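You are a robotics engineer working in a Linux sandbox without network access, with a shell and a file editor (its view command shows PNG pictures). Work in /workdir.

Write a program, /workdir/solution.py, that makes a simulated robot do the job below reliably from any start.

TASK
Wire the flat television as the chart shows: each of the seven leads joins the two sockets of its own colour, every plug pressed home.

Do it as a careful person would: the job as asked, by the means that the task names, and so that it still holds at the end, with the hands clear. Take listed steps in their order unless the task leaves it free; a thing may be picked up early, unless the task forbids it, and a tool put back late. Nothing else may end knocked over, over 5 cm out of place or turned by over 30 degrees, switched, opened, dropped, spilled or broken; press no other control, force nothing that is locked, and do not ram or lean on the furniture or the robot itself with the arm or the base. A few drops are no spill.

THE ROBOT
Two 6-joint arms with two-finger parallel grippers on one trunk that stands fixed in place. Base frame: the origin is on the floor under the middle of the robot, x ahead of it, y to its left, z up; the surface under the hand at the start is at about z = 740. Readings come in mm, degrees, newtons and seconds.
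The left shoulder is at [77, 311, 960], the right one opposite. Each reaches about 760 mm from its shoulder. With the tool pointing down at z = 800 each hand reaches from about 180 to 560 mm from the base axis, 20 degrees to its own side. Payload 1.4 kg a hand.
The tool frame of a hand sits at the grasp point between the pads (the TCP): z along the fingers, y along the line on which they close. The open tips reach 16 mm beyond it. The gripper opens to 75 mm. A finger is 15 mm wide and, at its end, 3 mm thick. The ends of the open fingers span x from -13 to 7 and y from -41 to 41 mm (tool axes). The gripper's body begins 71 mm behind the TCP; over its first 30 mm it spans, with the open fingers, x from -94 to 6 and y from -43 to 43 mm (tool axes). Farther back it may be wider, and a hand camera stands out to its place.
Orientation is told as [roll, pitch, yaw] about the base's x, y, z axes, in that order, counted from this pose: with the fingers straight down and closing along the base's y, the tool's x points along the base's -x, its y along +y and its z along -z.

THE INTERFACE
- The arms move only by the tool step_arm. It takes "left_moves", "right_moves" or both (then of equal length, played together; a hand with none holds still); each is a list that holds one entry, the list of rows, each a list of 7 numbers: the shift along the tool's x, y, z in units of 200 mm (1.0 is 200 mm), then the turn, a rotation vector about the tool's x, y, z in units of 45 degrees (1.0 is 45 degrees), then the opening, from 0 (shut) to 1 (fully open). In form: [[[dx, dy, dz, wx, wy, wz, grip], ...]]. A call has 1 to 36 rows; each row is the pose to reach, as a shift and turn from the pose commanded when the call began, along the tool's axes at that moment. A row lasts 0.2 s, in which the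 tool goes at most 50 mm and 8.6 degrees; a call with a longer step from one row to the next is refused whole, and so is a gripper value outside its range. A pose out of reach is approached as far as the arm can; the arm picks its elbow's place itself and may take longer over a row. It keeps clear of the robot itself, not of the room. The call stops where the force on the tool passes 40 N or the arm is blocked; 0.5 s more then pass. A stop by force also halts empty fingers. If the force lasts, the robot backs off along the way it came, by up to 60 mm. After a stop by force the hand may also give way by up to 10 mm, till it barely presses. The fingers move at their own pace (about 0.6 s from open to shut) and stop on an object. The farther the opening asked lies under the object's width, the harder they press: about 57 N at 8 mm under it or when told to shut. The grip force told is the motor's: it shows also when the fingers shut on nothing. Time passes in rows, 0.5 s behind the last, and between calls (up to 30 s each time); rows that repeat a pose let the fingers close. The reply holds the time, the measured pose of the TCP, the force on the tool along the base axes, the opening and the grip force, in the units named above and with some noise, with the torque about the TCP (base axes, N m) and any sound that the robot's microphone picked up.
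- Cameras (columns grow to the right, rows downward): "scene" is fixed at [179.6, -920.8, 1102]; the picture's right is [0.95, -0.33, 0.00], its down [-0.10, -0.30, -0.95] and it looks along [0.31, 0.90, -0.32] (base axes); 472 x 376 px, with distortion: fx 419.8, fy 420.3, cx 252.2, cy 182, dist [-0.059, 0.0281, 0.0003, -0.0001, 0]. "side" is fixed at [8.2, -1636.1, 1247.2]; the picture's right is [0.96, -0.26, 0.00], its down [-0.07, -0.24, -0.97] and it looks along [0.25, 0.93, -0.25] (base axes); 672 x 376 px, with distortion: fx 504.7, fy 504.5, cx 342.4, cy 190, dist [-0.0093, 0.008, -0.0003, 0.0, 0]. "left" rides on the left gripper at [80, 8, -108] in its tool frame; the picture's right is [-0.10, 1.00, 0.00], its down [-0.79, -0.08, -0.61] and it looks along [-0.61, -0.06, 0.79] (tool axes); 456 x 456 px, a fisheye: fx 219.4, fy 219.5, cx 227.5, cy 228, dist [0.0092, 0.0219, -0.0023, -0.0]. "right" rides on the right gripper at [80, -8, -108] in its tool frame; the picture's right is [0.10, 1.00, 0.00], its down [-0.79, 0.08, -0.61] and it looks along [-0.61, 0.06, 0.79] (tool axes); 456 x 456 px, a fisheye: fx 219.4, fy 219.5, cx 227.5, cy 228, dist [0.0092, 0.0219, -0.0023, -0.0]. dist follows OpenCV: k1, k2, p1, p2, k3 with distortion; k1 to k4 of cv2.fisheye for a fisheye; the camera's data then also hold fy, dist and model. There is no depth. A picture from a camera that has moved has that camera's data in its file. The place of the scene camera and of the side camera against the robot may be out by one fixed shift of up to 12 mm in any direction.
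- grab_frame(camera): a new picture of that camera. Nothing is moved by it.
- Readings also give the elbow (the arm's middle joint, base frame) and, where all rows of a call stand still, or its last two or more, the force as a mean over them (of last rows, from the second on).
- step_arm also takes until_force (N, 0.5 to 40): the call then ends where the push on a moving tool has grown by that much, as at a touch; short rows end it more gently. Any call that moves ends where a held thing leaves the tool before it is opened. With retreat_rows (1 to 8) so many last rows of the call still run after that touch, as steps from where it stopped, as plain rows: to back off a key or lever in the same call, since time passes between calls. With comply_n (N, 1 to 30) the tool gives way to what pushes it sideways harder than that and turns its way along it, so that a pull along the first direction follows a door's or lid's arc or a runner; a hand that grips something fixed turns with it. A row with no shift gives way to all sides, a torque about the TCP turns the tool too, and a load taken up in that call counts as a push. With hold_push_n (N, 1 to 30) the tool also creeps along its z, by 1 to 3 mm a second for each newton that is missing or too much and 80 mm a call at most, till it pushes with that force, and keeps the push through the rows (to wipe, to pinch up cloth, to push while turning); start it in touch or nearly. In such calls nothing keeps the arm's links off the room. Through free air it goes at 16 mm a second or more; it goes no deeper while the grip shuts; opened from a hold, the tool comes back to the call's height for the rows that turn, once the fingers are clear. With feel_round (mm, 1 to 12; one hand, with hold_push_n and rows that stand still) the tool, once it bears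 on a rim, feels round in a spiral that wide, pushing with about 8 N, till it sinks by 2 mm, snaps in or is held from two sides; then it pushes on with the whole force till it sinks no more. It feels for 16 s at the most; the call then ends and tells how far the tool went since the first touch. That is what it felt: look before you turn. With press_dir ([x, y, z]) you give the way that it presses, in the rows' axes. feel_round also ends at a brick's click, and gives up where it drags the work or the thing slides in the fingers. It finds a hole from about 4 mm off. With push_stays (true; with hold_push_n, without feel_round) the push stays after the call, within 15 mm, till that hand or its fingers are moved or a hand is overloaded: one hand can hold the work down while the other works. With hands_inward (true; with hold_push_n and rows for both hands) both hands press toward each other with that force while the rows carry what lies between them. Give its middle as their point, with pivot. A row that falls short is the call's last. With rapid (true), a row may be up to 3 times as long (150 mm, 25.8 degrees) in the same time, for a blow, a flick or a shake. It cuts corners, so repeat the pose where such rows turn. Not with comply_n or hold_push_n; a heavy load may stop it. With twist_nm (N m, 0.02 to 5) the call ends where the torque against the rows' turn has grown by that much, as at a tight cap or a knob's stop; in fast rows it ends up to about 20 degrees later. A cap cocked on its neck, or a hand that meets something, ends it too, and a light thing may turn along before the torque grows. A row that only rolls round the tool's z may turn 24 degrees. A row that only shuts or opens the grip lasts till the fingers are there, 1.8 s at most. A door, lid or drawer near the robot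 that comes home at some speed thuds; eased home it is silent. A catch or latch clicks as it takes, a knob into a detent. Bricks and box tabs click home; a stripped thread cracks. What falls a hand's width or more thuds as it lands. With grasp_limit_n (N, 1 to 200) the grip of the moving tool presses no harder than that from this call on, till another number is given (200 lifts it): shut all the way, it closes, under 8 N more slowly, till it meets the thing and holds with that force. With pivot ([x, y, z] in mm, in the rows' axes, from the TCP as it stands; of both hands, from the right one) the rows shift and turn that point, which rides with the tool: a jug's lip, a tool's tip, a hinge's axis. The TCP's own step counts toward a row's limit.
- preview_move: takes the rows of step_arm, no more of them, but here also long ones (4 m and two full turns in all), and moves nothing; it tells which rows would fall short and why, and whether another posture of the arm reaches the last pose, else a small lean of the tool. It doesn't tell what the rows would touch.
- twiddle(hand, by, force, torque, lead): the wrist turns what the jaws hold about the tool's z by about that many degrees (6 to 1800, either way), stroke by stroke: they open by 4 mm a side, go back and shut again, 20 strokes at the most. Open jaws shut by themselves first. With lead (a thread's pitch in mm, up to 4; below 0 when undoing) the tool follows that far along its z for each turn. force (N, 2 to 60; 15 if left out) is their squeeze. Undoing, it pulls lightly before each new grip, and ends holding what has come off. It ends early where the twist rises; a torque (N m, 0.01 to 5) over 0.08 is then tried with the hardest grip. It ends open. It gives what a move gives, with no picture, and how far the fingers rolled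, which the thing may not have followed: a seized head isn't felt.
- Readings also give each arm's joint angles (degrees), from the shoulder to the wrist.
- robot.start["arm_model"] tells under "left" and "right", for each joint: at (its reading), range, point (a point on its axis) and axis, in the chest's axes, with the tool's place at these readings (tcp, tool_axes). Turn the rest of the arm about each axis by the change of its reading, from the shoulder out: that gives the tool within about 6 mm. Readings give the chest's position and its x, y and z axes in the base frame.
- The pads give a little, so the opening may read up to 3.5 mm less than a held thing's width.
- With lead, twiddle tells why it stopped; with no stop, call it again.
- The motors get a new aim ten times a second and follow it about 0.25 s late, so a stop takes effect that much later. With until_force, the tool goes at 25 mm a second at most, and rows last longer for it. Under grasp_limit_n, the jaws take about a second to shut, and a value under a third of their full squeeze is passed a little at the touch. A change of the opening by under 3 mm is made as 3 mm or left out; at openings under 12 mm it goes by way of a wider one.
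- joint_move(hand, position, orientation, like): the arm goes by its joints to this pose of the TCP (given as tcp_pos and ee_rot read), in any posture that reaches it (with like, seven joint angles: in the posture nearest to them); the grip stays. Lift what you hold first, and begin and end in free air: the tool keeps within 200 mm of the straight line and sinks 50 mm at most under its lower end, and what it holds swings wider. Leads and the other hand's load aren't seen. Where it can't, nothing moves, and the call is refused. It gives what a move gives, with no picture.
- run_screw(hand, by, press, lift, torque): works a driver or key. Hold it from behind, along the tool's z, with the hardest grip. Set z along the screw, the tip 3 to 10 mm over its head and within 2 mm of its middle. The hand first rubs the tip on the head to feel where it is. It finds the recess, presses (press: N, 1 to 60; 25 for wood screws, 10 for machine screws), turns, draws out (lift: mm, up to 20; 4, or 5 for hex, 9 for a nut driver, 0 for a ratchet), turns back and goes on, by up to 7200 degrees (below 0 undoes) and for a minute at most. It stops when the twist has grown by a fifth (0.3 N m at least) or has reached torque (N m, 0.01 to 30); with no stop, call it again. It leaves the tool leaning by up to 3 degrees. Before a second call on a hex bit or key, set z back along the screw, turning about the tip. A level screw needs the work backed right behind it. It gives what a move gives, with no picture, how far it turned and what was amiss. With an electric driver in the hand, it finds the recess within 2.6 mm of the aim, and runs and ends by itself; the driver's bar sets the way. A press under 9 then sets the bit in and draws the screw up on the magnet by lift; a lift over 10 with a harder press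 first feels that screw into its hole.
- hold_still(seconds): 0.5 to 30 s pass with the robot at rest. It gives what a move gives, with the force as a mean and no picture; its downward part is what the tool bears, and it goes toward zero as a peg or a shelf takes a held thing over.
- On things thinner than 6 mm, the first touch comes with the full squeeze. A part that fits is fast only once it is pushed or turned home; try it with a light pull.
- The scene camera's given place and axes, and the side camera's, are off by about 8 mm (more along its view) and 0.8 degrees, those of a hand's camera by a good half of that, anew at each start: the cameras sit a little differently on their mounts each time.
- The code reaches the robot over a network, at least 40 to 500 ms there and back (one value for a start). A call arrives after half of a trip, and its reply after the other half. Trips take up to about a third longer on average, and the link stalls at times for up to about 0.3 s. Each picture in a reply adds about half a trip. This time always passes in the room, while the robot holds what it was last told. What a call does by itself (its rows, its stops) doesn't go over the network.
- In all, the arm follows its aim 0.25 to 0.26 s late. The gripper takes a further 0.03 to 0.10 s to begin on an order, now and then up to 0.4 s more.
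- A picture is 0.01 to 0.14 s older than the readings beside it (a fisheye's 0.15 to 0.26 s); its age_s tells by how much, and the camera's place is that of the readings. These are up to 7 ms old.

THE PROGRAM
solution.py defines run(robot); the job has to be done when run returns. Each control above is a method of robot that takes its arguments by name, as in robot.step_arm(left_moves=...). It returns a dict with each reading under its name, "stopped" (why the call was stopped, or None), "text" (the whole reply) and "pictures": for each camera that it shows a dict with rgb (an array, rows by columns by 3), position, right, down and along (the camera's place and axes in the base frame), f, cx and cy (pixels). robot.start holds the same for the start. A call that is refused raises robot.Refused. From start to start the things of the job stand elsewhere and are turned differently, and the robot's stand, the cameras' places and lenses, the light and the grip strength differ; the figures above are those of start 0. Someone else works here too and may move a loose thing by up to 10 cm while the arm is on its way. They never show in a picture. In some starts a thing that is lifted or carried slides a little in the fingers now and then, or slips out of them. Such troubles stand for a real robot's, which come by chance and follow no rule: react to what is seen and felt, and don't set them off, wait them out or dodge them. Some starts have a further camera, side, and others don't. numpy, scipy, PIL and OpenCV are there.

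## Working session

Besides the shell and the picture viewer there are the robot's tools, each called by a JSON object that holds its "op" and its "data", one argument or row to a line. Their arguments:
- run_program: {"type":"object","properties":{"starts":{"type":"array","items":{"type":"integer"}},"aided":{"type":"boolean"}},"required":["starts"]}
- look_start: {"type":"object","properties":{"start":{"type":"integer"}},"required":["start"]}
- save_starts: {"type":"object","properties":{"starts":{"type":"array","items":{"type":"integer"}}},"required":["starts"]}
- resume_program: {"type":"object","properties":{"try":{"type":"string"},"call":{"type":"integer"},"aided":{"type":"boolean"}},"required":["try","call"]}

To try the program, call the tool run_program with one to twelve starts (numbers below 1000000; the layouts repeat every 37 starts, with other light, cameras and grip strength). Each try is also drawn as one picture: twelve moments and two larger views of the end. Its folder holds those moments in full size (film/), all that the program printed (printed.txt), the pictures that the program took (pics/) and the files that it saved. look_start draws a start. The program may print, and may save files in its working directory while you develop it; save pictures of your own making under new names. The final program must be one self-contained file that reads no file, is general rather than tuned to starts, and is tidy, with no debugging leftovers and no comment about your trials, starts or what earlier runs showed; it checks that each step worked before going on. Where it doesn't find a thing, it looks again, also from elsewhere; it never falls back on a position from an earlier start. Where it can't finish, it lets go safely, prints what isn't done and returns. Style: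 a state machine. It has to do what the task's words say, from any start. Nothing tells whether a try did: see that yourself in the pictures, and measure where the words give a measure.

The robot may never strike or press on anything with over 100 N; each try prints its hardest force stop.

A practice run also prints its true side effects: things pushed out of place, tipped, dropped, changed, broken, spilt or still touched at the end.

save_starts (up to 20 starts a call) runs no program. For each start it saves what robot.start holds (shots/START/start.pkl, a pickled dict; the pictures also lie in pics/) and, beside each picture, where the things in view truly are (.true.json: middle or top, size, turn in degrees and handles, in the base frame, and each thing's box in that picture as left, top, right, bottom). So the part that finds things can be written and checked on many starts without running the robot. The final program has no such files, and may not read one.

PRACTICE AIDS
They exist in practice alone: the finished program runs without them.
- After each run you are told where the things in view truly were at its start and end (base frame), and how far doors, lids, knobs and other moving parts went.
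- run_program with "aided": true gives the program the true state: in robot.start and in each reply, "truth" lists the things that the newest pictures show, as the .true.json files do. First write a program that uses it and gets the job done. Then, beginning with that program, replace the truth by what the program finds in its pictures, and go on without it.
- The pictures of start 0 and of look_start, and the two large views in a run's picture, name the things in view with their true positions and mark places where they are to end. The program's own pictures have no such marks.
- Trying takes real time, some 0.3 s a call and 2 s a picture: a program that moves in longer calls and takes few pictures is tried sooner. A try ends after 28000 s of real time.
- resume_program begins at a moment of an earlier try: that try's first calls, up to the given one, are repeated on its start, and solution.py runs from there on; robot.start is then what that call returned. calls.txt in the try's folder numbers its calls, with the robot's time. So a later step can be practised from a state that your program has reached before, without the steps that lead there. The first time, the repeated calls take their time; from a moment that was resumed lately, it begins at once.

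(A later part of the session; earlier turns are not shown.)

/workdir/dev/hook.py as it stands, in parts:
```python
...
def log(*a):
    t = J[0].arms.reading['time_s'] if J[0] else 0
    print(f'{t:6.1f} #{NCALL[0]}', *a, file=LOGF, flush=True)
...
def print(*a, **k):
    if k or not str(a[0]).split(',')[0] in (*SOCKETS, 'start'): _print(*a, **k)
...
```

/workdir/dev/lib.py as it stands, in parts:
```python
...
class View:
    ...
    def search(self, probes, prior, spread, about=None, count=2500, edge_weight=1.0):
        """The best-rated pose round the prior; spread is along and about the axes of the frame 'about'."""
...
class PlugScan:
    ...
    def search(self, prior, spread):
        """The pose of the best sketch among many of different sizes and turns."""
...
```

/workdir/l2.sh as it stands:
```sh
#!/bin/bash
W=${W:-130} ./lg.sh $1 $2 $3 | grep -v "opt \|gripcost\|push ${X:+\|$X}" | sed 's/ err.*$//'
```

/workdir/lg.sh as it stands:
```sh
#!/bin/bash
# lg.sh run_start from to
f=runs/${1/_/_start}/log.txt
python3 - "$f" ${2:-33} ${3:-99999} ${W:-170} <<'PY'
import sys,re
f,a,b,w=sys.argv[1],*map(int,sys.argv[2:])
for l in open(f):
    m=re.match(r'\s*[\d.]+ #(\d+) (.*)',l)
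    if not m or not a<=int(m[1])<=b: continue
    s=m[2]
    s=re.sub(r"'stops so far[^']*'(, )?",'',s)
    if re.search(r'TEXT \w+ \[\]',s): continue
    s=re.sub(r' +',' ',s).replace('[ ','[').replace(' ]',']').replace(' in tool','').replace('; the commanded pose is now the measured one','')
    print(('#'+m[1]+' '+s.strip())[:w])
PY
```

```bash
cd /workdir && for r in 030 031 032 033 034 035 036 037 038 039 040 042; do python sm.py $r 2>/dev/null | python -c "
import sys,re
for l in sys.stdin:
    if l[0]=='{': continue
    w=l.split()
    ev=[x for x in w if '(pop)' in x and not x.startswith('U#')]
    print('$r',w[0],ev) if ev else None
"; done; for r in 030 031 032 033 034 035 036 037 038 039 040; do echo -n "$r: "; ls -d runs/${r}_* 2>/dev/null | wc -l; done | paste -sd' '; python sm.py 040 | tail -1; python sm.py 042 | tail -1; grep -a -c . runs/043_start5/calls.txt; sed -n 776,782p runs/043_start5/calls.txt | cut -c1-300
```

```text
030 2: ['S#704+P(pop)']
030 12: ['TH#713(pop)!meet']
034 3: ['S#716-+p+p+(pop)P']
034 16: ['TO#904(pop)']
034 19: ['S#370+P(pop)']
036 45: ['S#790+P(pop)']
036 51: ['F#1002!gives(pop)']
030: 8 031: 2 032: 10 033: 1 034: 12 035: 12 036: 12 037: 1 038: 1 039: 1 040: 12
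{'END': 12, 'F': 85, 'F!gives': 1, 'I': 12, 'S': 170, 'S!noin': 2, 'SV': 12, 'TH': 118, 'TH!bad': 1, 'TH!gives': 7, 'TH!meet': 1, 'TH!pinch': 2, 'TO': 139, 'TO!bad': 7, 'enterFalse': 34, 'enterTrue': 174, 'pressFalse': 6, 'pressTrue': 168}
{'END': 6, 'F': 85, 'F!DROP': 2, 'F!chaos': 3, 'F!far': 6, 'F!gives': 3, 'F!gone': 6, 'F!pinch': 17, 'F!reach': 1, 'I': 6, 'LAY': 5, 'S': 95, 'S!BLOCK': 1, 'S!DROP': 4, 'S!FORCE': 1, 'S!chaos': 5, 'S!shift': 2, 'SV': 6, 'TH': 79, 'TH!DROP': 4, 'TH!chaos': 4, 'TH!gives': 6, 'TH!meet': 1, 'TH!noplug': 6, 'TO': 96, 'TO!DROP': 2, 'TO!chaos': 6, 'TO!pinch': 7, 'TO!reach': 2, 'U': 5, 'enterFalse': 14, 'enterTrue': 88, 'pressFalse': 2, 'pressTrue': 83}
1800
776 1712.4 s step_arm
777 1714.1 s step_arm
778 1715.8 s step_arm
779 1722.9 s step_arm
780 1723.0 s grab_frame
781 1727.6 s step_arm
782 1728.9 s step_arm
```

```bash
cd /workdir && python - <<'E'
import glob,re,collections
C=collections.Counter()
for d in sorted(glob.glob('runs/03[6-9]*_start*')+glob.glob('runs/04[023]*_start*')):
    try: L=open(d+'/log.txt',errors='ignore').read().split('\n')
    except: continue
    done=[]
    for l in L:
        m=re.search(r"RELEASE (\w+) \w+ +\('(\w+)', \('(\w+)', (\d)\), (-?\d+), (\w+)\)",l)
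        if m:
            if m.group(3)=='yellow' and m.group(4)=='0': C[(m.group(2),m.group(5),m.group(6),'green' if done.count('green')>=2 else '-','white' if done.count('white')>=2 else '-')]+=1
            done.append(m.group(3))
for k,v in sorted(C.items()): print(k,v)
E
grep -n "SOCKETS = " -A8 src/*.py | head -14
```

```text
('left', '-90', 'False', '-', '-') 1
('left', '-90', 'False', '-', 'white') 1
('left', '0', 'False', 'green', '-') 1
('left', '0', 'False', 'green', 'white') 3
('right', '90', 'False', 'green', '-') 10
('right', '90', 'False', 'green', 'white') 19
('right', '90', 'True', 'green', 'white') 1
src/b_see.py:309:SOCKETS = {"yellow": ((-89.3, -177.6), (29.0, -154.6)), "green": ((-89.1, -21.4), (-31.1, -124.5)),
src/b_see.py-310-           "white": ((-89.0, 45.9), (-31.0, -47.4)), "blue": ((54.2, -94.6), (113.6, -4.5)),
src/b_see.py-311-           "red": ((24.2, -44.5), (24.4, 75.9)), "orange": ((69.7, 156.2), (115.7, 60.7)),
src/b_see.py-312-           "brown": ((-12.6, 151.2), (-88.8, 179.3))}
src/b_see.py-313-SOCKET_TOP = 779.5
src/b_see.py-314-BOARDS = [((13, -100, -13), (127, 152, 0), "green"), ((29, 115, -13), (135, 123, 0), "yellow"),
src/b_see.py-315-          ((116, -64, -13), (32, 148, 0), "green"), ((-88.5, -160, -13), (29, 70, 0), "green")]
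src/b_see.py-316-HOUSINGS = [((*xy, -5.8), (18.7, 18.8, 11.6), colour) for colour, pair in SOCKETS.items() for xy in pair]
src/b_see.py-317-SLOTS = [((*xy, 0), (6.6, 12.6, 0), "dark") for pair in SOCKETS.values() for xy in pair]
```

```bash
cd /workdir && ./l2.sh 043_11 108 122 | head -30; echo; ./l2.sh 043_11 370 379 | head -20; echo;  ./l2.sh 043_11 1050 1059 | head -20; echo; ./l2.sh 043_5 997 1006 | head -20
```

```text
#108 plug r 0.70 [-0.1 -1.5 20.9] 53 -83 d [-0.6 -8.6 1.4 -0.7 0.2 0.6]
#110 plug r 0.76 [-7. 3.5 24.7] 52 -80 d [-3.9 -14.3 0.6 0.3 0.2 3.4]
#112 plug r 0.70 [-0.3 1.9 16.9] 53 -82 d [2.5 9. -0.6 1.6 -0.6 -2.1]
#114 plug r 0.78 [-0.1 0.1 16.8] 54 -81 d [-0.4 -5.3 -0.1 0.8 -0.2 0.8]
#115 grip right 0 gap 12.2 z [277.5 19.8 912.9]
#116 plug r 0.77 [-1.1 0.3 19.9] 55 88 d [0.3 3.1 1. 0.1 0.9 -2.]
#116 plug r 0.77 [-1.6 0.3 21.] 55 88 d [0.3 4.3 1.2 0.2 0.9 -1.9]
#116 plug r 0.71 [-1.3 0.3 20.7] 57 88 d [0.3 3.9 1.3 1.6 0.9 -2.]
#116 SETBACK the plug sits badly in the fingers
#116 RECOVER blue right {'left': (57, 2, 'w'), 'right': (55, 3, 'n')}
#116 SEAT blue right ('left', ('blue', 1), 0, False) {'left': (57, 2, 'w'), 'right': (55, 3, 'n')}
#119 plug l 0.75 [3.3 0.3 14.3] 57 1 d [-0. 0.3 0.2 0.1 0. 1.2]
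#119 tip [6.3 0.7 56.] h 58.0 rot [-12.6 11.6 -2.] true [19.5 -16.3 55.7] -13.0 15
#121 plug l 0.84 [3.2 0.4 14.2] 57 1 d [-0. 0.4 -0.1 0.3 0. 0.7]
#121 tip [-3.3 -7.4 18.9] h 17.5 rot [-12.8 16.1 2.2] true [7.7 -25.1 16.6] -10.0 18

#370 plug r 0.90 [-0.2 -1.9 18.4] 51 3 d [-5. -0.8 1.6 0.8 -0.5 3.7]
#372 plug r 0.95 [1. -1.5 18.5] 52 6 d [-5.5 0. 2. 0.7 -0.6 2.6]
#374 plug r 0.91 [2.9 -1.4 18.2] 58 9 d [-4.7 -0.5 3. 1.6 4.3 3.3]
#376 plug r 0.93 [1.7 -0.9 15.8] 59 11 d [-4.1 0.3 0.2 1.7 3.3 1.7]
#377 grip right 0 gap 15.4 z [336.5 75.3 905.7]
#378 plug r 0.91 [-1.5 0.2 18.2] 57 -2 d [-3.8 0.2 -1.5 0.7 0.3 -1.6]
#378 plug r 0.92 [-1.7 0.3 18.7] 59 -2 d [-4.3 0.3 -1.3 0.7 2. -1.7]
#378 plug r 0.76 [-1.6 0.3 18.6] 59 -2 d [-4.2 0.3 -1.3 0.7 2.3 -1.6]
#378 SETBACK the plug sits badly in the fingers
#378 RECOVER blue right {'left': (57, 2, 'w'), 'right': (57, 4, 'w')}
#378 SEAT blue right ('left', ('blue', 1), 0, False) {'left': (57, 2, 'w'), 'right': (57, 4, 'w')}

#1050 plug l 0.84 [5.1 4.1 18.8] 57 79 d [0.8 3.7 6. 5.2 1.9 -4.]
#1052 plug l 0.83 [3.2 0.7 18.4] 59 78 d [-1. 4.9 3.3 6.1 2.1 -1.4]
#1054 plug l 0.88 [3.1 -0.8 19.8] 60 75 d [-1.4 6.2 4. 6.6 3.2 -2.6]
#1056 plug l 0.86 [1.6 1. 17.] 65 72 d [-0.1 5. 1.2 11.3 3.3 -3.3]
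#1057 grip left 0 gap 12.2 z [339.1 -43.2 945.5]
#1058 plug l 0.71 [-0.1 -0.6 20.] 54 -87 d [-0.6 3.4 0.4 0.8 -1.9 3.]
#1058 plug l 0.77 [0.6 -0.6 20.] 59 -86 d [-0.6 3. 1. 6.2 -1.8 3.5]
#1058 plug l 0.70 [0.6 -0.6 20.] 59 -86 d [-0.6 3. 1. 6.2 -1.8 3.5]
#1058 SETBACK the plug sits badly in the fingers
#1058 RECOVER red left {'right': (-91, 11, 'w'), 'left': (54, 2, 'n')}
#1058 TAKE_HANGING red left 52 ('left', ('red', 0), -90, False) {'right': (-91, 11, 'w'), 'left': (54, 2, 'n')}
#1058 offer 0.57 [350. -118. 1108.] [59. 54. 128.]
#1058 lower left [367. -92. 945.] [-71. 63. 12.]

#997 plug l 0.90 [-1.4 -0.8 19.9] 59 -2 d [9.7 0.3 1.2 -0.2 0.5 -3.1]
#999 plug l 0.94 [2. -0.7 18.] 63 -1 d [-5.1 -0.7 -0.5 0.1 -0.4 1.7]
#1001 plug l 0.96 [1.5 1. 16.6] 63 -4 d [5.1 -0.2 0.6 0.5 0.2 -2.7]
#1003 plug l 0.88 [2.4 0.1 16.8] 64 -7 d [4.1 0. 0.1 0.4 -0.9 -3.3]
#1004 grip left 0 gap 15.0 z [361.4 12.8 944.2]
#1005 plug l 0.89 [0.9 0.1 18.4] 63 1 d [-2.2 0.1 -0.6 0.6 -0.1 0.9]
#1005 plug l 0.89 [0.8 0.1 18.5] 64 1 d [-2.3 0.1 -0.6 0.5 0.7 0.8]
#1005 plug l 0.83 [0.7 0.1 18.7] 64 1 d [-2.5 0.1 -0.6 0.5 1. 1.]
#1005 SETBACK the plug sits badly in the fingers
#1005 RECOVER orange left {'right': (-90, 11, 'w'), 'left': (63, 3, 'w')}
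#1005 TAKE_HANGING orange left 52 ('left', ('orange', 1), -90, False) {'right': (-90, 11, 'w'), 'left': (63, 3, 'w')}
#1005 offer 0.54 [387. -77. 1134.] [54. 38. 123.]
#1005 lower left [370. -35. 965.] [-109. 63. -4.]
```

```bash
cd /workdir && ./l2.sh 043_9 60 112 | cut -c1-170 | head -60
```

```text
#60 plug r 0.97 [5.2 -0.6 8.7] 62 -88 d [-0.6 -1.7 -0.1 0. 1.1 1.8]
#60 TAKE_HANGING blue left 52 ('left', ('blue', 1), 0, False) {'right': (62, 3, 'n')}
#60 offer 0.37 [374. -51. 1073.] [82. 36. -36.]
#63 plug l 0.84 [27.5 -14.7 77.9] 50 12 d [12.3 8.1 -26. -2.2 2.3 -47.8]
#65 plug l 0.81 [53. -71.1 98.1] 50 -40 d [-0.4 -0. 3.1 -2.5 -0.5 -0.8]
#67 plug l 0.88 [-4.1 -2.1 53.] 50 -1 d [0.3 2.2 -3.8 -1.6 1.4 0.2]
#68 CHAOS drop right
#69 TEXT step_arm ['heard: thud, thud']
#70 SETBACK a move was stopped (chaos: left the tool)
#70 RECOVER blue left {'right': (62, 3, 'n')}
#72 grip right 26 gap 25.9 z [375.3 -57.8 1080.4]
#72 FETCH blue left ('left', ('blue', 1), 0, False) {}
#74 lead blue 0.68 [259.3 -45.4 744.] [473.5 -86.6 744.]
#74 lead blue 0.81 [449.2 -76.6 770.5] [243.7 -43. 744.]
#74 pick left 5.62 [450. -73. 785.] 120 False
#74 pick right 4.99 [447. -82. 786.] -50 False
#74 pick left 1.61 [249. -44. 758.] 76 False
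#74 pick right 1.63 [246. -43. 759.] 87 False
#77 loose blue 0.58 [246.7 -41.4 744.] [327.1 -65.7 744.]
#77 plug l 0.47 [-2. 3. 73.2] 69 90 d [-0.1 -8.9 -2.4 7.7 -0.4 -1.2]
#77 plug l 0.46 [-4.4 2.5 78.] 70 -86 d [0.2 -14.1 -3.7 7.4 0.3 3.5]
#77 plug l 0.22 [-22.1 -0.8 117.5] 118 88 d [12.7 -56.6 -1.6 -26.3 -29.1 -32.5]
#77 plug l 0.78 [-14.4 2.6 95.3] 31 -88 d [-9.2 -33.2 -2.3 36.3 66.2 -32.2]
#78 TEXT step_arm ["left hand out of reach, approached as far as the arm can: row 6 (row 6: the arm would meet the robot's body; s
#80 SETBACK a move was stopped (out of reach)
#80 RECOVER blue left {}
#81 rise lag [14.4 12.2]
#81 FETCH blue left ('left', ('blue', 1), 0, False) {}
#83 lead blue 0.47 [273.8 -48.5 744.] [473.3 -65.5 744.]
#83 lead blue 0.81 [448.5 -75.7 770.5] [241.5 -44.1 744.]
#83 pick left 7.40 [450. -73. 785.] 120 False
#83 pick right 5.63 [446. -81. 786.] -50 False
#83 pick left 1.30 [244. -44. 759.] 87 False
#83 pick right 1.78 [244. -44. 759.] 87 False
#86 loose blue 0.71 [241.1 -41.6 744.] [322.5 -62.6 744.]
#86 plug l 0.52 [-2.3 3.7 78.5] 70 -90 d [-1. -15.3 -7.3 17.2 -1.6 -1.8]
#86 plug l 0.69 [-10.1 3.1 91.8] 93 87 d [-1.3 -28.8 -14.6 -4.9 -2.1 -2.5]
#86 plug l 0.21 [-11.1 0.3 95.6] 127 89 d [15.4 -32.6 -3.6 -28.3 -39.8 -28.3]
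#86 plug l 0.19 [-26.6 4.8 122.6] 113 66 d [-29.7 -60.2 -4.6 -19.7 37.4 4.4]
#86 plug l 0.69 [-10.2 2.9 91.8] -56 -83 d [9.6 -28.9 11.2 34.8 31.3 -10.]
#86 plug l 0.71 [-8. 3.2 87.2] -55 -81 d [-6.5 -24.2 11. 34.9 -36.7 15.1]
#86 plug l 0.84 [-11.3 2.9 94.7] 25 -79 d [-1.2 -33.5 11.3 17.6 -2.4 4.1]
#87 TEXT step_arm ["left hand out of reach, approached as far as the arm can: row 4 (row 4: the arm would meet the robot's body; s
#89 SETBACK a move was stopped (out of reach)
#89 RECOVER blue left {}
#90 rise lag [14.2 11.8]
#90 FETCH blue left ('left', ('blue', 1), 0, False) {}
#92 lead blue 0.55 [273. -49.9 744.] [463.7 -63.9 744.]
#92 lead blue 0.8 [452.6 -77.8 770.5] [242.9 -44.7 744.]
#92 pick right 2.41 [461. -64. 785.] -80 False
#92 pick left 1.29 [246. -45. 759.] 87 False
#92 pick right 1.55 [246. -45. 759.] 87 False
#95 loose blue 0.81 [242.1 -40.9 744.] [322.8 -64.2 744.]
#95 plug l 0.68 [-5.8 3. 87.6] 94 87 d [-0.9 -24.5 -11.8 -6.4 -0.9 -2.1]
#95 pick left 5.10 [255. -44. 738.] 87 False
#97 plug l 0.68 [-2.2 -2.2 46.9] 91 -89 d [2.4 -11.3 -3.9 2.6 -4.2 3.1]
#98 TEXT step_arm ["left hand out of reach, approached as far as the arm can: row 9 (row 9: the arm would meet the robot's body; s
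#100 SETBACK a move was stopped (out of reach)
#100 RECOVER blue left {}
#101 rise lag [15.6 13.]
```

```bash
cd /workdir && R=228 S=400 N=4 python dev/lv.py 043_9:74-112; grep -n "TABLE_EDGE" src/*.py | head; grep -n "def find_lead" -A200 src/b_see.py | sed -n 1,215p
```

```text
src/a_base.py:27:TABLE_Z, TABLE_EDGE = 740.0, 170.0
src/e_cell.py:116:        return cost + hold.draping(tool) + 0.6 * lack(cable[..., 0].min(-1) - TABLE_EDGE, 150), cable
664:def find_lead(view, colour, allowed, ground=flat_ground, decoys=(), whole=True):
665-    """A lying lead's course from a plug on, and its score.
666-
667-    allowed(points) tells where it may lie, ground(points) sets points down on what lies under them, and the decoys are
668-    places that proved to be something else.
669-    """
670-    grid, possible = lying_spots(view, allowed, ground, decoys)
671-    smooth = ndimage.uniform_filter(colour_at(view, colour, grid), 3)
672-    spots = grid[possible & (smooth > ndimage.uniform_filter(smooth, 13) + 0.06)]
673-    likeness, best = plug_likeness(view, colour, spots), (None, 0.0)
674-    for _ in range(5):
675-        if likeness.max(initial=0) < 0.3 or best[1] > 0.9:
676-            break
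677-        near = norm(spots - spots[np.argmax(likeness)])
678-        plug = np.average(spots[near < 16], 0, likeness[near < 16] ** 3)
679-        path, score = trace_cable(view, colour, plug, whole, ground)
680-        score *= (0.6 + 0.4 * likeness.max()) * (0.7 + 0.3 * allowed(path).mean() if whole else 1)
681-        best = max(best, (path, score), key=lambda found: found[1])
682-        likeness = likeness * (near > 20)
683-    return best
684-
685-
686-def find_loose_plug(view, colour, allowed, ground, decoys=()):
687-    """The same for a lead that has curled up or hardly shows on its ground: its plug is sought by its shape."""
688-    grid, possible = lying_spots(view, allowed, ground, decoys)
689-    spots = grid[possible & view.sees(view.project(grid)) & (norm(grid - view.eye) < 420)]
690-    tiles, scan, sketches = (spots[:, :2] // 70) @ [100, 1], PlugScan(view, colour), []
691-    for points in (spots[tiles == tile] for tile in np.unique(tiles)):
692-        middle = points.mean(0)
693-        slides = np.round(view.project(points) - view.project(middle)).astype(int)
694-        rots = np.array([turn(Z, yaw) @ turn(Y, 90) @ turn(Z, roll) for yaw in range(0, 360, 12) for roll in (0, 90)])
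695-        scores = np.array([scan.rate(shift(middle) @ rot, slides) for rot in rots])
696-        which, where = np.unravel_index(scores.argmax(), scores.shape)
697-        sketches.append((scores.max(), shift(points[where]) @ rots[which]))
698-    best = None, 0.0
699-    for _, sketch in sorted(sketches, key=lambda sketch: -sketch[0])[:8]:
700-        plug, fit = find_plug(view, colour, sketch, (3.5, 3.5, 3.5, 10, 10, 30))
701-        start = place(at_height(view, plug, sketch[2, 3], 30))
702-        path = start - 5 * Z - np.outer(np.arange(13) * TRACE_STEP, level(heading(plug[:3, 2])))
703-        score = 2.5 * (fit - 0.25) * (0.3 + 0.7 * shade_likeness(view, colour, start))
704-        best = max(best, (path, score), key=lambda found: found[1])
705-    return best
706-
707-
708-def lying_plug(path, yaw=0, pitch=0):
709-    """The pose of the plug at the start of a lead's course, if it lies on a narrow face, turned aside and down."""
710-    return shift(path[0] + 4 * Z) @ turn(Z, heading(path[0] - path[4]) + yaw) @ turn(Y, 90 + pitch) @ turn(Z, 90)
711-
712-
713-def find_lying_plug(view, colour, path):
714-    """That plug's pose and fit in a picture from close by; a kinked cable may have turned it any way."""
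715-    plug, score = find_plug(view, colour, lying_plug(path), (4, 4, 4, 5, 8, 45))
716-    for pitch, yaw in product((0, 45), (0, 72, -72, 144, -144)):
717-        if score < 0.6:
718-            other, fit = find_plug(view, colour, lying_plug(path, yaw, pitch), (7, 7, 7, 22, 22, 60))
719-            plug, score = max((plug, score), (other, fit - 0.15), key=lambda found: found[1])
720-    return plug, score
721-
722-
723-def at_height(view, plug, height, most=4):
724-    """One picture hardly shows how far off a plug is: the plug moved along the line of sight, towards a height."""
725-    way = unit(place(plug) - view.eye)
726-    return shift(way * np.clip(height - plug[2, 3], -most, most) / way[2]) @ plug
727-
728-
729-def clutter(view, colour, points):
730-    """How much of other leads lies at each point of the table."""
731-    uv = view.project(points)
732-    cues = sample(view.cues, uv)
733-    others = [i for i, name in enumerate(HUES) if HUES[name] != HUES.get(colour)]
734-    white = cues[..., CUES.index("white")]
735-    white = ramp(white - np.median(white), 0.1, 0.25) * (colour != "white")
736-    foreign = cues[..., CUES.index(colour)] < 0.5 + (colour == "white")
737-    return np.maximum(cues[..., others].max(-1) * foreign, white) * view.sees(uv)
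738-
739-
```

View /workdir/v/a.png

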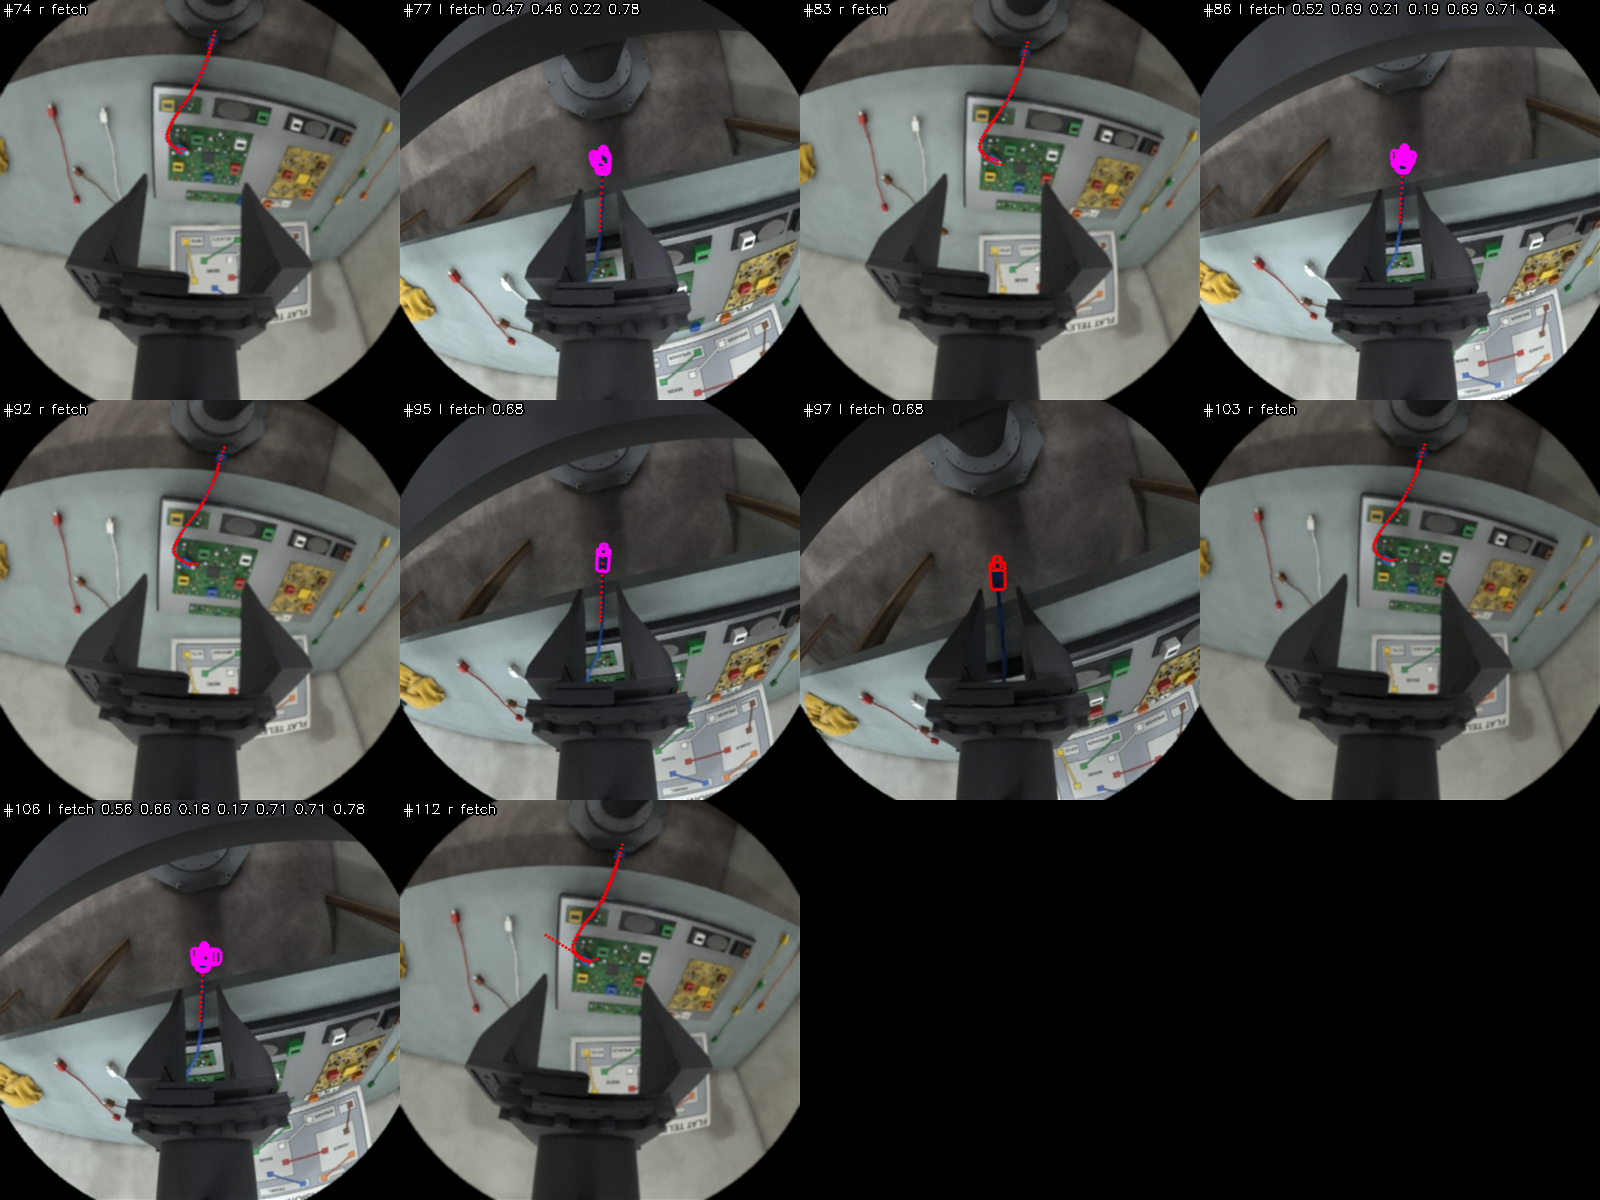

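```bash
cd /workdir && for r in 024 025 026 027 028 029 030 031 032 033 034 035 036 037 038 039 040; do python sm.py $r 2>/dev/null | python -c "
import sys,re
for l in sys.stdin:
    if l[0]=='{': continue
    w=l.split()
    for i,x in enumerate(w):
        if 'DROP' in x or 'SLIP' in x: print('$r',w[0],' '.join(w[max(i-2,1):i+4]))
"; done; grep -l "left the tool\|slipped" runs/041_*/printed.txt; cat runs/041_*/printed.txt | sort | uniq -c | sort -rn | head -30; ls shots | head -50 | paste -sd' '
```

```text
024 7: SV#0 [yellow] F#32(thud)!DROP F#86 TH#121!the plug
030 6: TO#942!gives TO#958 TO#972!DROP U#989(pop) TO#1002!gives TO#1018!pinch
032 5: S#500+P [red] F#515(thud)!DROP F#532 TH#551 S#568+P
032 5: S#1037+P [brown] F#1052!DROP F#1069 TH#1090 S#1105+P
034 3: F#851!gives F#891 TO#918!DROP TO#942!pinch TO#959!pinch TO#976!pinch
034 5: SV#0 [green] F#32!DROP F#49 TO#70 TH#85
036 42: S#654+P [brown] F#670(thud)!DROP F#687 TH#702 S#719+P
036 51: F#186 TO#201 TH#218(thud)!DROP F#223!reach F#228!reach F#233!gives
runs/041_start23/printed.txt
runs/041_start25/printed.txt
     11 All seven leads are wired.
      3 yellow, take_hanging: a move was stopped (out of reach)
      3 orange, take_hanging: the hands cannot meet at the hanging plug
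      2 green, seat: the plug does not go in
      1 white, take_over: the plug is not well between the fingers
      1 white, take_hanging: the fingers do not get round the plug
      1 white, seat: the plug has shifted in the fingers
      1 white, recover: row 1 steps farther than a row can; nothing moved
      1 white, fetch: the plug is not well between the fingers
      1 white, fetch: a move was stopped (stopped in row 5 (right hand): the held thing left the tool; the commanded pose is now the measured one)
      1 red, take_hanging: the hands cannot meet at the hanging plug
      1 orange, take_over: the plug is out of reach
      1 orange, take_over: the plug is not well between the fingers
      1 orange, seat: the hand is held back
      1 green, fetch: the fingers do not get round the plug
      1 brown, take_over: the plug sits badly in the fingers
      1 brown, take_over: a move was stopped (stopped in row 12 (right hand): the held thing left the tool; the commanded pose is now the measured one)
      1 brown, seat: the hand is held back
      1 brown, seat: a move was stopped (stopped in row 14 (right hand): the arm was blocked (hand on the other arm); the commanded pose is now the measured one)
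      1 blue, take_hanging: the hanging plug is not to be seen
      1 blue, take_hanging: the fingers do not get round the plug
      1 TypeError: can't multiply sequence by non-int of type 'numpy.bool'
      1 Traceback (most recent call last):
      1   File "solution.py", line 2345, in run
      1   File "solution.py", line 1866, in fetch
      1   File "solution.py", line 1704, in run
      1   File "<frozen runpy>", line 88, in _run_code
      1   File "<frozen runpy>", line 203, in _run_module_as_main
      1     ~~~~~~~~~~~~~~^^
0 1 10 11 12 13 14 15 16 17 18 19 2 3 4 5 6 7 8 9
```

```bash
cd /workdir && cat src/a_base.py | sed -n 1,60p; sed -n 1,135p src/b_see.py
```

```text
"""Wire the flat television: seven leads, each between the two sockets of its colour.

A hand picks a lead up by one plug.  The hands then take plugs from each other, hanging or held, till one of them
has a grip with which it reaches the socket.  It sets the plug's tongue into the slot by sight and touch, and presses
till the plug snaps home.  Everything is found with the hands' cameras.  The class Job is the state machine:

    survey -> decide -> fetch | take_hanging | take_over | seat -> release | unplug | lay_down -> decide ...
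    decide -> inspect -> decide | finish;  any Setback -> recover -> decide | lay_down | give_up

Lengths are in mm, angles in degrees, forces in N; poses are 4x4 matrices.
"""
from collections import Counter
from contextlib import suppress
from functools import cache, cached_property, partial
from itertools import product

import cv2
import numpy as np
from scipy import ndimage
from scipy.optimize import least_squares
from scipy.spatial.transform import Rotation

HANDS = ("left", "right")
OTHER = {"left": "right", "right": "left"}
SIDE = {"left": 1, "right": -1}
X, Y, Z = np.eye(3)
TABLE_Z, TABLE_EDGE = 740.0, 170.0


# ---------------------------------------------------------------- geometry

def norm(v):
    return np.linalg.norm(v, axis=-1)


def unit(v):
    return v / np.maximum(norm(v), 1e-9)[..., None]


def frame(rot=np.eye(3), at=(0, 0, 0)):
    rot, at = np.asarray(rot, float), np.asarray(at, float)
    pose = np.zeros(np.broadcast_shapes(rot.shape[:-2], at.shape[:-1]) + (4, 4))
    pose[..., :3, :3], pose[..., :3, 3], pose[..., 3, 3] = rot, at, 1
    return pose


def shift(*by):
    return frame(at=by[0] if len(by) == 1 else np.stack(np.broadcast_arrays(*by), -1))


def turn(axis, angle=1.0):
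    """A turn about the axis by angle times the axis's length."""
    vec = np.asarray(axis, float) * np.asarray(angle, float)[..., None]
    rot = Rotation.from_rotvec(vec.reshape(-1, 3), degrees=True).as_matrix()
    return frame(rot.reshape(vec.shape[:-1] + (3, 3)))


def inv(pose):
    rot = np.swapaxes(pose[..., :3, :3], -1, -2)
    return frame(rot, -(rot @ pose[..., :3, 3:])[..., 0])
# ---------------------------------------------------------------- pictures

HUES = {"red": 2, "orange": 23, "brown": 23, "yellow": 47, "green": 135, "blue": 221}
HUE_WIDTH = {"red": 7, "orange": 7, "brown": 8, "yellow": 8, "green": 24, "blue": 14}
CUES = (*HUES, "white", "dark", "finger", "none")
GRAINS = 12
TABLE_TINT = np.array([0.93, 1.0, 0.975])

# The outline of a finger as its camera sees it: x, distance from the pad's face, z.
FINGER = np.array([(-40.6, 1.85, -23.7), (-20.6, 0.4, -1.7), (-6.6, 0.2, 14.3), (5.9, -0.1, 14.3), (5.9, 2.7, 14.3),
                   (5.9, 5.2, 1.3), (5.9, 6.5, -7.7), (5.9, 11.3, -21.7), (5.9, 17.9, -36.7), (6, 27, -58)])
FINGER_TIP = np.vstack([FINGER[:8], [(5.9, 0, -23.7), (-6.6, 2.7, 14.3), (-40.6, 8, -23.7)]])
RANDOM = np.random.default_rng(0)


def sample(image, uv, channel=None):
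    """Bilinear values of an image (rows, columns, channels) at pixel places."""
    u = np.clip(uv[..., 0], 0, image.shape[1] - 1.001)
    v = np.clip(uv[..., 1], 0, image.shape[0] - 1.001)
    i, j = v.astype(int), u.astype(int)
    a, b = v - i, u - j
    if channel is None:
        a, b, channel = a[..., None], b[..., None], slice(None)
    return ((image[i, j, channel] * (1 - b) + image[i, j + 1, channel] * b) * (1 - a)
            + (image[i + 1, j, channel] * (1 - b) + image[i + 1, j + 1, channel] * b) * a)


def ramp(x, low, high):
    return np.clip((x - low) / (high - low), 0, 1)


def colour_cues(rgb):
    """For each cue, how well each pixel of a white-balanced image has that colour (0 to 1)."""
    hue, saturation, value = cv2.split(cv2.cvtColor(rgb.astype(np.float32), cv2.COLOR_RGB2HSV))
    strength = saturation * value / (value + 0.08)
    maps = []
    for name, centre in HUES.items():
        off = ((hue - centre + 180) % 360 - 180) / (HUE_WIDTH[name] + 1.0 / (strength + 0.05))
        maps.append(np.exp(-0.5 * off ** 2) * ramp(strength, *((0.12, 0.32) if name == "brown" else (0.14, 0.45))))
    grey, dark = ramp(strength, 0.3, 0.12), ramp(value, 0.8, 0.2)
    return np.dstack([*maps, grey * ramp(value, 0.3, 1.5), dark, dark * ramp(strength, 0.45, 0.2), 0 * value])


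class View:
    """A hand camera's picture, with the tool's pose and the camera's place on the tool."""

    def __init__(self, picture, tool, mount, gap, balance):
        self.rgb = cv2.GaussianBlur(picture["rgb"].astype(np.float32) / balance.astype(np.float32), (0, 0), 0.6)
        self.focal = np.array([picture["f"], picture["fy"]])
        self.centre = np.array([picture["cx"], picture["cy"]])
        self.lens = np.r_[np.asarray(picture["dist"])[::-1], 1]
        self.tool, self.gap, self.pose = tool, gap, tool @ mount
        self.eye = place(self.pose)

    def project(self, points):
        local = (points - self.eye) @ self.pose[:3, :3]
        radius = norm(local[..., :2])
        angle = np.minimum(np.arctan2(radius, local[..., 2]), 1.6)
        scale = angle * np.polyval(self.lens, angle ** 2) / np.maximum(radius, 1e-9)
        return local[..., :2] * scale[..., None] * self.focal + self.centre

    def ray(self, uv):
        flat = (np.asarray(uv, float) - self.centre) / self.focal
        angle = norm(flat)
        for _ in range(6):
            angle = norm(flat) / np.polyval(self.lens, angle ** 2)
        local = np.concatenate([unit(flat) * np.sin(angle)[..., None], np.cos(angle)[..., None]], -1)
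        return local @ self.pose[:3, :3].T

    @cached_property
    def cues(self):
        return colour_cues(self.rgb)

    @cached_property
    def grain(self):
        """For each of the GRAINS, how well edges run that way at each pixel (-1 to 1), however faint they are."""
        image = np.log(self.rgb + 0.15)
        slope = cv2.Sobel(image, cv2.CV_32F, 0, 1, scale=1 / 8) - 1j * cv2.Sobel(image, cv2.CV_32F, 1, 0, scale=1 / 8)
        doubled = np.square(slope).sum(-1) / (np.square(np.abs(slope)).sum(-1) + 0.012 ** 2)
        maps = (doubled[..., None] * np.exp(-2j * np.pi * np.arange(GRAINS) / GRAINS)).real.astype(np.float32)
        return cv2.GaussianBlur(maps, (0, 0), 0.9)

    @cached_property
    def free(self):
        """The pixels that the hand itself does not cover."""
        mask = np.zeros(self.rgb.shape[:2], np.uint8)
        cv2.circle(mask, tuple(int(c) for c in self.centre), min(mask.shape) // 2 - 5, 1, -1)
        body = [(7, y, -56) for y in range(-64, 65, 8)] + [(7, 64, -150), (7, -64, -150)]
        for outline in (*(finger_outline(self.gap, side, root=True) for side in (1, -1)), np.array(body, float)):
            cv2.fillPoly(mask, [np.round(self.project(put(self.tool, outline)) * 16).astype(np.int32)], 0, shift=4)
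        return mask.astype(np.float32)[..., None]

    def sees(self, uv):
        return sample(self.free, uv, 0) > 0.5

    def find_edges(self, uv, normal, cue, reach):
        """Along each normal, the offset to the likeliest edge and the trust in it."""
        steps = np.arange(-reach - 1, reach + 1.01, 0.5)
        line = uv[:, None] + steps[:, None] * normal[:, None]
        along = normal[:, None, ::-1] * [0.7, -0.7]
        profile = (sample(self.rgb, line + along) + sample(self.rgb, line - along)) / 2
        slope = norm(profile[:, 2:] - profile[:, :-2])
        left, mid, right = slope[:, :-2], slope[:, 1:-1], slope[:, 2:]
        offset = steps[2:-2] + 0.25 * np.clip((right - left) / np.maximum(2 * mid - left - right, 1e-6), -1, 1)
        contrast = mid / (norm(profile[:, 2:-2]) + 0.4)
        trust = ((mid >= left) & (mid > right)) * contrast ** 2 / (contrast ** 2 + 0.04 ** 2)
        inner, outer = (sample(self.cues, line[:, 2:-2] + d * normal[:, None], cue[:, None]) for d in (-1.6, 1.6))
        trust *= np.where(cue[:, None] == CUES.index("none"), 0.5, np.clip(0.25 + 1.5 * (inner - outer), 0.02, 1))
        best = np.argmax(trust * np.sqrt(contrast) * np.exp(-(offset / reach) ** 2), 1)
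        rows = np.arange(len(uv))
        return offset[rows, best], trust[rows, best]

    def fit(self, outline, pose, prior, spread, reaches=(5, 3, 2, 2, 1.5)):
        """Move a model till its edges lie on the picture's; returns its pose and the share of edges found.

        outline(view, pose) gives edge points, tangents and outward directions in the model's frame, and
        their cues.  spread tells how far the pose may lie from the prior, along and about the model's axes.
        """
        stiffness = 1 / np.square(spread)
        found = 0.0
        for reach in reaches:
            points, tangent, outward, cue = outline(self, pose)
            if len(points) < 8:
                return pose, 0.0
            uv = self.project(put(pose, points))
            grad = np.stack([self.project(put(pose, points + 0.1 * axis)) - uv for axis in np.eye(3)], -1) / 0.1
            normal = unit((grad @ tangent[..., None])[..., 0])[:, ::-1] * [1, -1]
            normal *= np.sign(np.einsum("ni,nij,nj->n", normal, grad, outward) + 1e-9)[:, None]
            push = np.einsum("ni,nij->nj", normal, grad)
            slope = np.hstack([push, np.radians(np.cross(points, push))])
            offset, trust = self.find_edges(uv, normal, cue, reach)
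            away, step = untwist(inv(prior) @ pose), np.zeros(6)
            for _ in range(4):
                weight = 1.5 * trust / (1 + ((offset - slope @ step) / (0.3 * reach)) ** 2) ** 2
                step = np.linalg.solve(slope.T * weight @ slope + np.diag(stiffness),
```

```bash
cd /workdir && ./l2.sh 043_1 882 1020 | grep -v "rise lag\|RECOVER" | cut -c1-120 | head -90; R=228 S=400 N=4 python dev/lv.py 043_1:884-960
```

```text
#882 FETCH orange right ('left', ('orange', 1), -90, False) {}
#892 lead orange 0.46 [475.7 3.9 744.] [541.6 -211.5 744.]
#902 lead orange 0.7 [475.3 45.2 744.] [433.3 -55.9 744.]
#902 lead orange 0.67 [422.8 -37.9 770.5] [478.2 36.6 766.2]
#902 pick left 3.38 [432. -55. 759.] 109 False
#902 pick right 2.35 [434. -56. 759.] 98 False
#905 SETBACK the lead is no longer there
#906 FETCH orange right ('left', ('orange', 1), -90, False) {}
#908 lead orange 0.6 [476.9 89.9 744.] [384.9 -37.3 744.]
#916 pick left 6.08 [377. -52. 756.] -90 False
#919 lead orange 0.92 [382.2 -28.3 744.] [470.1 -47.9 744.]
#919 plug l 0.30 [7.4 -19.1 90.1] -96 64 d [15.1 -22.6 15.6 -7.9 26.3 -13.1]
#919 plug l 0.35 [11.1 -18.1 72.5] -86 74 d [11.6 -5.1 13.6 -1.3 32.3 -14.1]
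#919 plug l 0.31 [-0.7 -23.9 91.4] -79 66 d [-15.2 -23.8 27.2 13.3 -16.4 -23.4]
#919 plug l 0.30 [11.7 -10.1 62.2] 87 81 d [9.7 5.3 -10.9 4.7 -5.7 -5.8]
#919 plug l 0.34 [9. -15.3 88.9] 106 -2 d [-18.8 -21.4 -0.6 31.5 38.6 95.4]
#919 plug l 0.31 [21. -11.2 45.1] 136 -16 d [-0.8 22.2 -5.4 -17.8 -35.6 -79.7]
#919 plug l 0.21 [17.4 -10.9 76.7] -15 -33 d [8.1 -3.3 9.8 8.7 2.7 -12.2]
#919 plug l 0.32 [0.9 -11.2 80.1] -64 57 d [-2.7 9.4 26.9 -19.6 -4.6 -31.]
#919 plug l 0.40 [20.7 -13.6 36.9] 15 -59 d [6.9 20.7 -22.2 24.8 -21.6 64.6]
#919 plug l 0.32 [20.1 -10.3 31.7] -12 3 d [-5.7 25.2 -25.3 22.7 -3. -17.2]
#919 plug l 0.46 [18.7 -14.6 43.3] 17 -56 d [0.7 10.4 -23.5 33.9 11.9 3.2]
#921 plug l 0.08 [-0.2 0. 37.4] 125 -86 d [0.2 5.7 -1.7 -4.8 3.3 3.7]
#923 plug l -0.10 [0.7 -2.1 48.1] 113 88 d [2.1 -5.2 -7.5 6.5 2.1 -2.4]
#925 plug l 0.02 [1.4 -0.5 36.8] 121 -86 d [0.4 3.7 -1.6 -2.9 0.1 3.5]
#927 plug l 0.02 [1.6 -0.3 36.6] 121 -88 d [0. 3.6 -2.2 -2.5 2.3 1.5]
#929 plug l -0.01 [2.2 -0.7 36.1] 121 -87 d [0. 3.8 -2. -2.2 -0.9 3.]
#931 plug l -0.05 [4.9 -3. 44.2] 114 -90 d [1.9 -4.4 -4.7 4.9 5.1 -0.1]
#931 SETBACK the fingers do not get round the plug
#936 FETCH orange right ('left', ('orange', 1), -90, False) {}
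#944 lead orange 0.49 [475.5 0.9 744.] [556.5 -216.8 744.]
#954 lead orange 0.65 [474.9 76.3 744.] [412.3 -13.2 744.]
#954 lead orange 0.76 [403.7 -15.9 770.5] [484.9 70.4 761.4]
#954 pick left 4.72 [404. -16. 785.] 98 False
#954 pick right 5.38 [404. -16. 785.] 98 False
#954 pick left 6.91 [482. 72. 776.] 120 False
#957 lead orange 0.75 [387.4 -20.4 770.5] [441.5 47.9 770.5]
#957 plug l 0.57 [39.9 18.7 37.1] 113 26 d [-0.7 7.9 -1.2 -17.7 6.3 -63.]
#957 plug l 0.46 [40.2 18.6 40.3] 128 11 d [-0.4 4.7 -1.4 -36.9 3.7 -85.]
#957 plug l 0.45 [36.7 19.8 48.] 116 6 d [6.2 -2.2 -1.8 24.1 -40.7 -90.4]
#957 plug l 0.41 [37.6 18.5 61.3] 86 27 d [-6.3 -15.5 -4.6 3.8 18.7 -65.]
#957 plug l 0.33 [27.2 24. 67.9] -50 39 d [11.1 -20.2 16.6 19.2 29.1 -56.6]
#957 plug l 0.56 [36.3 20. 47.8] -67 -5 d [-4.1 -2.1 5.4 9.8 4.9 -88.8]
#957 plug l 0.59 [42.5 16.8 37.2] 12 -52 d [0.3 6.4 -3.9 42. -13.9 56.4]
#957 plug l 0.86 [44.5 17.6 25.6] 12 39 d [-5.7 12.7 -13.2 37.9 -14.8 36.6]
#957 SETBACK the plug is out of reach
#957 FETCH orange right ('left', ('orange', 1), -90, False) {}
#959 lead orange 0.69 [475.3 78.3 744.] [401.2 -25.7 744.]
#963 SETBACK the lead lies out of reach
#963 FETCH orange right ('left', ('orange', 1), -90, False) {}
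#965 lead orange 0.53 [493. 59. 744.] [387.8 -39.2 744.]
#973 lead orange 0.43 [472.9 23. 744.] [526.5 -191.8 744.]
#977 SETBACK the lead lies out of reach
#977 FETCH orange right ('left', ('orange', 1), -90, False) {}
#985 lead orange 0.43 [473. 23.5 744.] [516.1 -181.4 744.]
#995 lead orange 0.38 [479. -1.2 744.] [435. 142.4 744.]
#995 lead orange 0.78 [384.3 -31.8 770.5] [488.4 63.7 759.2]
#995 pick left 4.56 [372. -43. 785.] -80 False
#998 lead orange 0.9 [379. -21.6 770.5] [461.2 -20.4 770.5]
#998 plug l 0.38 [-7.1 -23.3 59.7] -124 41 d [4.8 -3.1 2.5 -18.2 2. 6.]
#998 plug l 0.43 [-9.1 -20.5 48.] -75 2 d [6.3 8.9 0.7 21.2 10.3 86.9]
#998 plug l 0.50 [-5.2 -17.7 39.] -68 33 d [4.2 17.4 1.5 23.8 -10.5 -53.7]
#998 plug l 0.19 [-17.5 -23.5 56.5] 124 -15 d [10.8 1.3 -10.9 -3.5 24.5 36.7]
#998 plug l 0.27 [-3.7 -20.7 54.9] 91 89 d [-1. 1.3 2.3 -1.8 39.1 -7.3]
#998 plug l 0.34 [-7.8 -19.3 51.2] 61 -51 d [-5.4 5.6 -2.8 19.7 -27.4 0.1]
#998 plug l 0.33 [-11.6 -28.5 53.5] -23 42 d [6. 8.7 4.1 -4.9 17.9 -96.9]
#998 plug l 0.37 [-4.8 -17.7 38.4] -72 -46 d [4.3 13.5 -11.9 -36.7 2.2 49.6]
#998 plug l 0.63 [-1.9 -17.2 35.] 3 46 d [-5.3 14. -15.7 52.5 -1.3 -3.1]
#998 plug l 0.29 [-6.2 -21.9 59.4] 40 -29 d [-4.2 -0.7 3.4 -21.2 24.7 -26.3]
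#998 plug l 0.32 [-5. -25. 50.1] 16 -31 d [1. 2. -6.5 17.4 -24.4 19.7]
#998 SETBACK the plug is out of reach
#998 FETCH orange right ('left', ('orange', 1), -90, False) {}
#1006 lead orange 0.44 [473. 20.5 744.] [534.3 -191.2 744.]
#1016 lead orange 0.32 [479.3 5.6 744.] [431.2 143.3 744.]
#1016 lead orange 0.79 [460.9 76.4 770.5] [403.7 -2.7 770.5]
#1016 pick left 4.23 [404. -3. 785.] 98 False
#1016 pick right 4.95 [400. -4. 785.] 120 False
#1019 lead orange 0.95 [409. -19.9 770.5] [487.1 20.9 760.4]
#1019 plug l 0.19 [23.2 -29.5 78.2] 90 -70 d [12.4 -28.4 -1.2 8.7 -1.2 24.]
#1019 plug l 0.63 [42.7 -18.1 36.] 118 -8 d [-10.4 9.1 17.8 -40. -16.5 77.2]
#1019 plug l 0.54 [34.2 -22.5 51.2] 115 -11 d [-9.7 -4.2 1.7 -13.8 -21.6 39.8]
#1019 plug l 0.61 [44.5 -18.1 31.8] 122 2 d [15.4 12.9 17.3 -32.7 6.8 -73.3]
#1019 plug l 0.26 [35.6 -21.5 48.5] -53 39 d [-4. -1.8 -10.7 26.1 7.2 -56.1]
#1019 plug l 0.58 [33.2 -22.7 53.5] -71 14 d [5.6 -6.2 -6.6 -0.7 11.9 -41.7]
#1019 plug l 0.62 [42.1 -19.4 39.4] 23 22 d [-8.7 16.4 8. 27.9 13. -40.3]
#1019 plug l 0.53 [34. -23.1 52.7] -10 -72 d [-9.4 -2.3 5.7 -1.7 12.3 -55.6]
#1019 plug l 0.85 [47. -15.9 21.9] 8 15 d [16.9 31.2 -0.1 48.1 -24.3 56.5]
#1019 SETBACK the plug is out of reach
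#1019 FETCH orange right ('left', ('orange', 1), -90, False) {}
```

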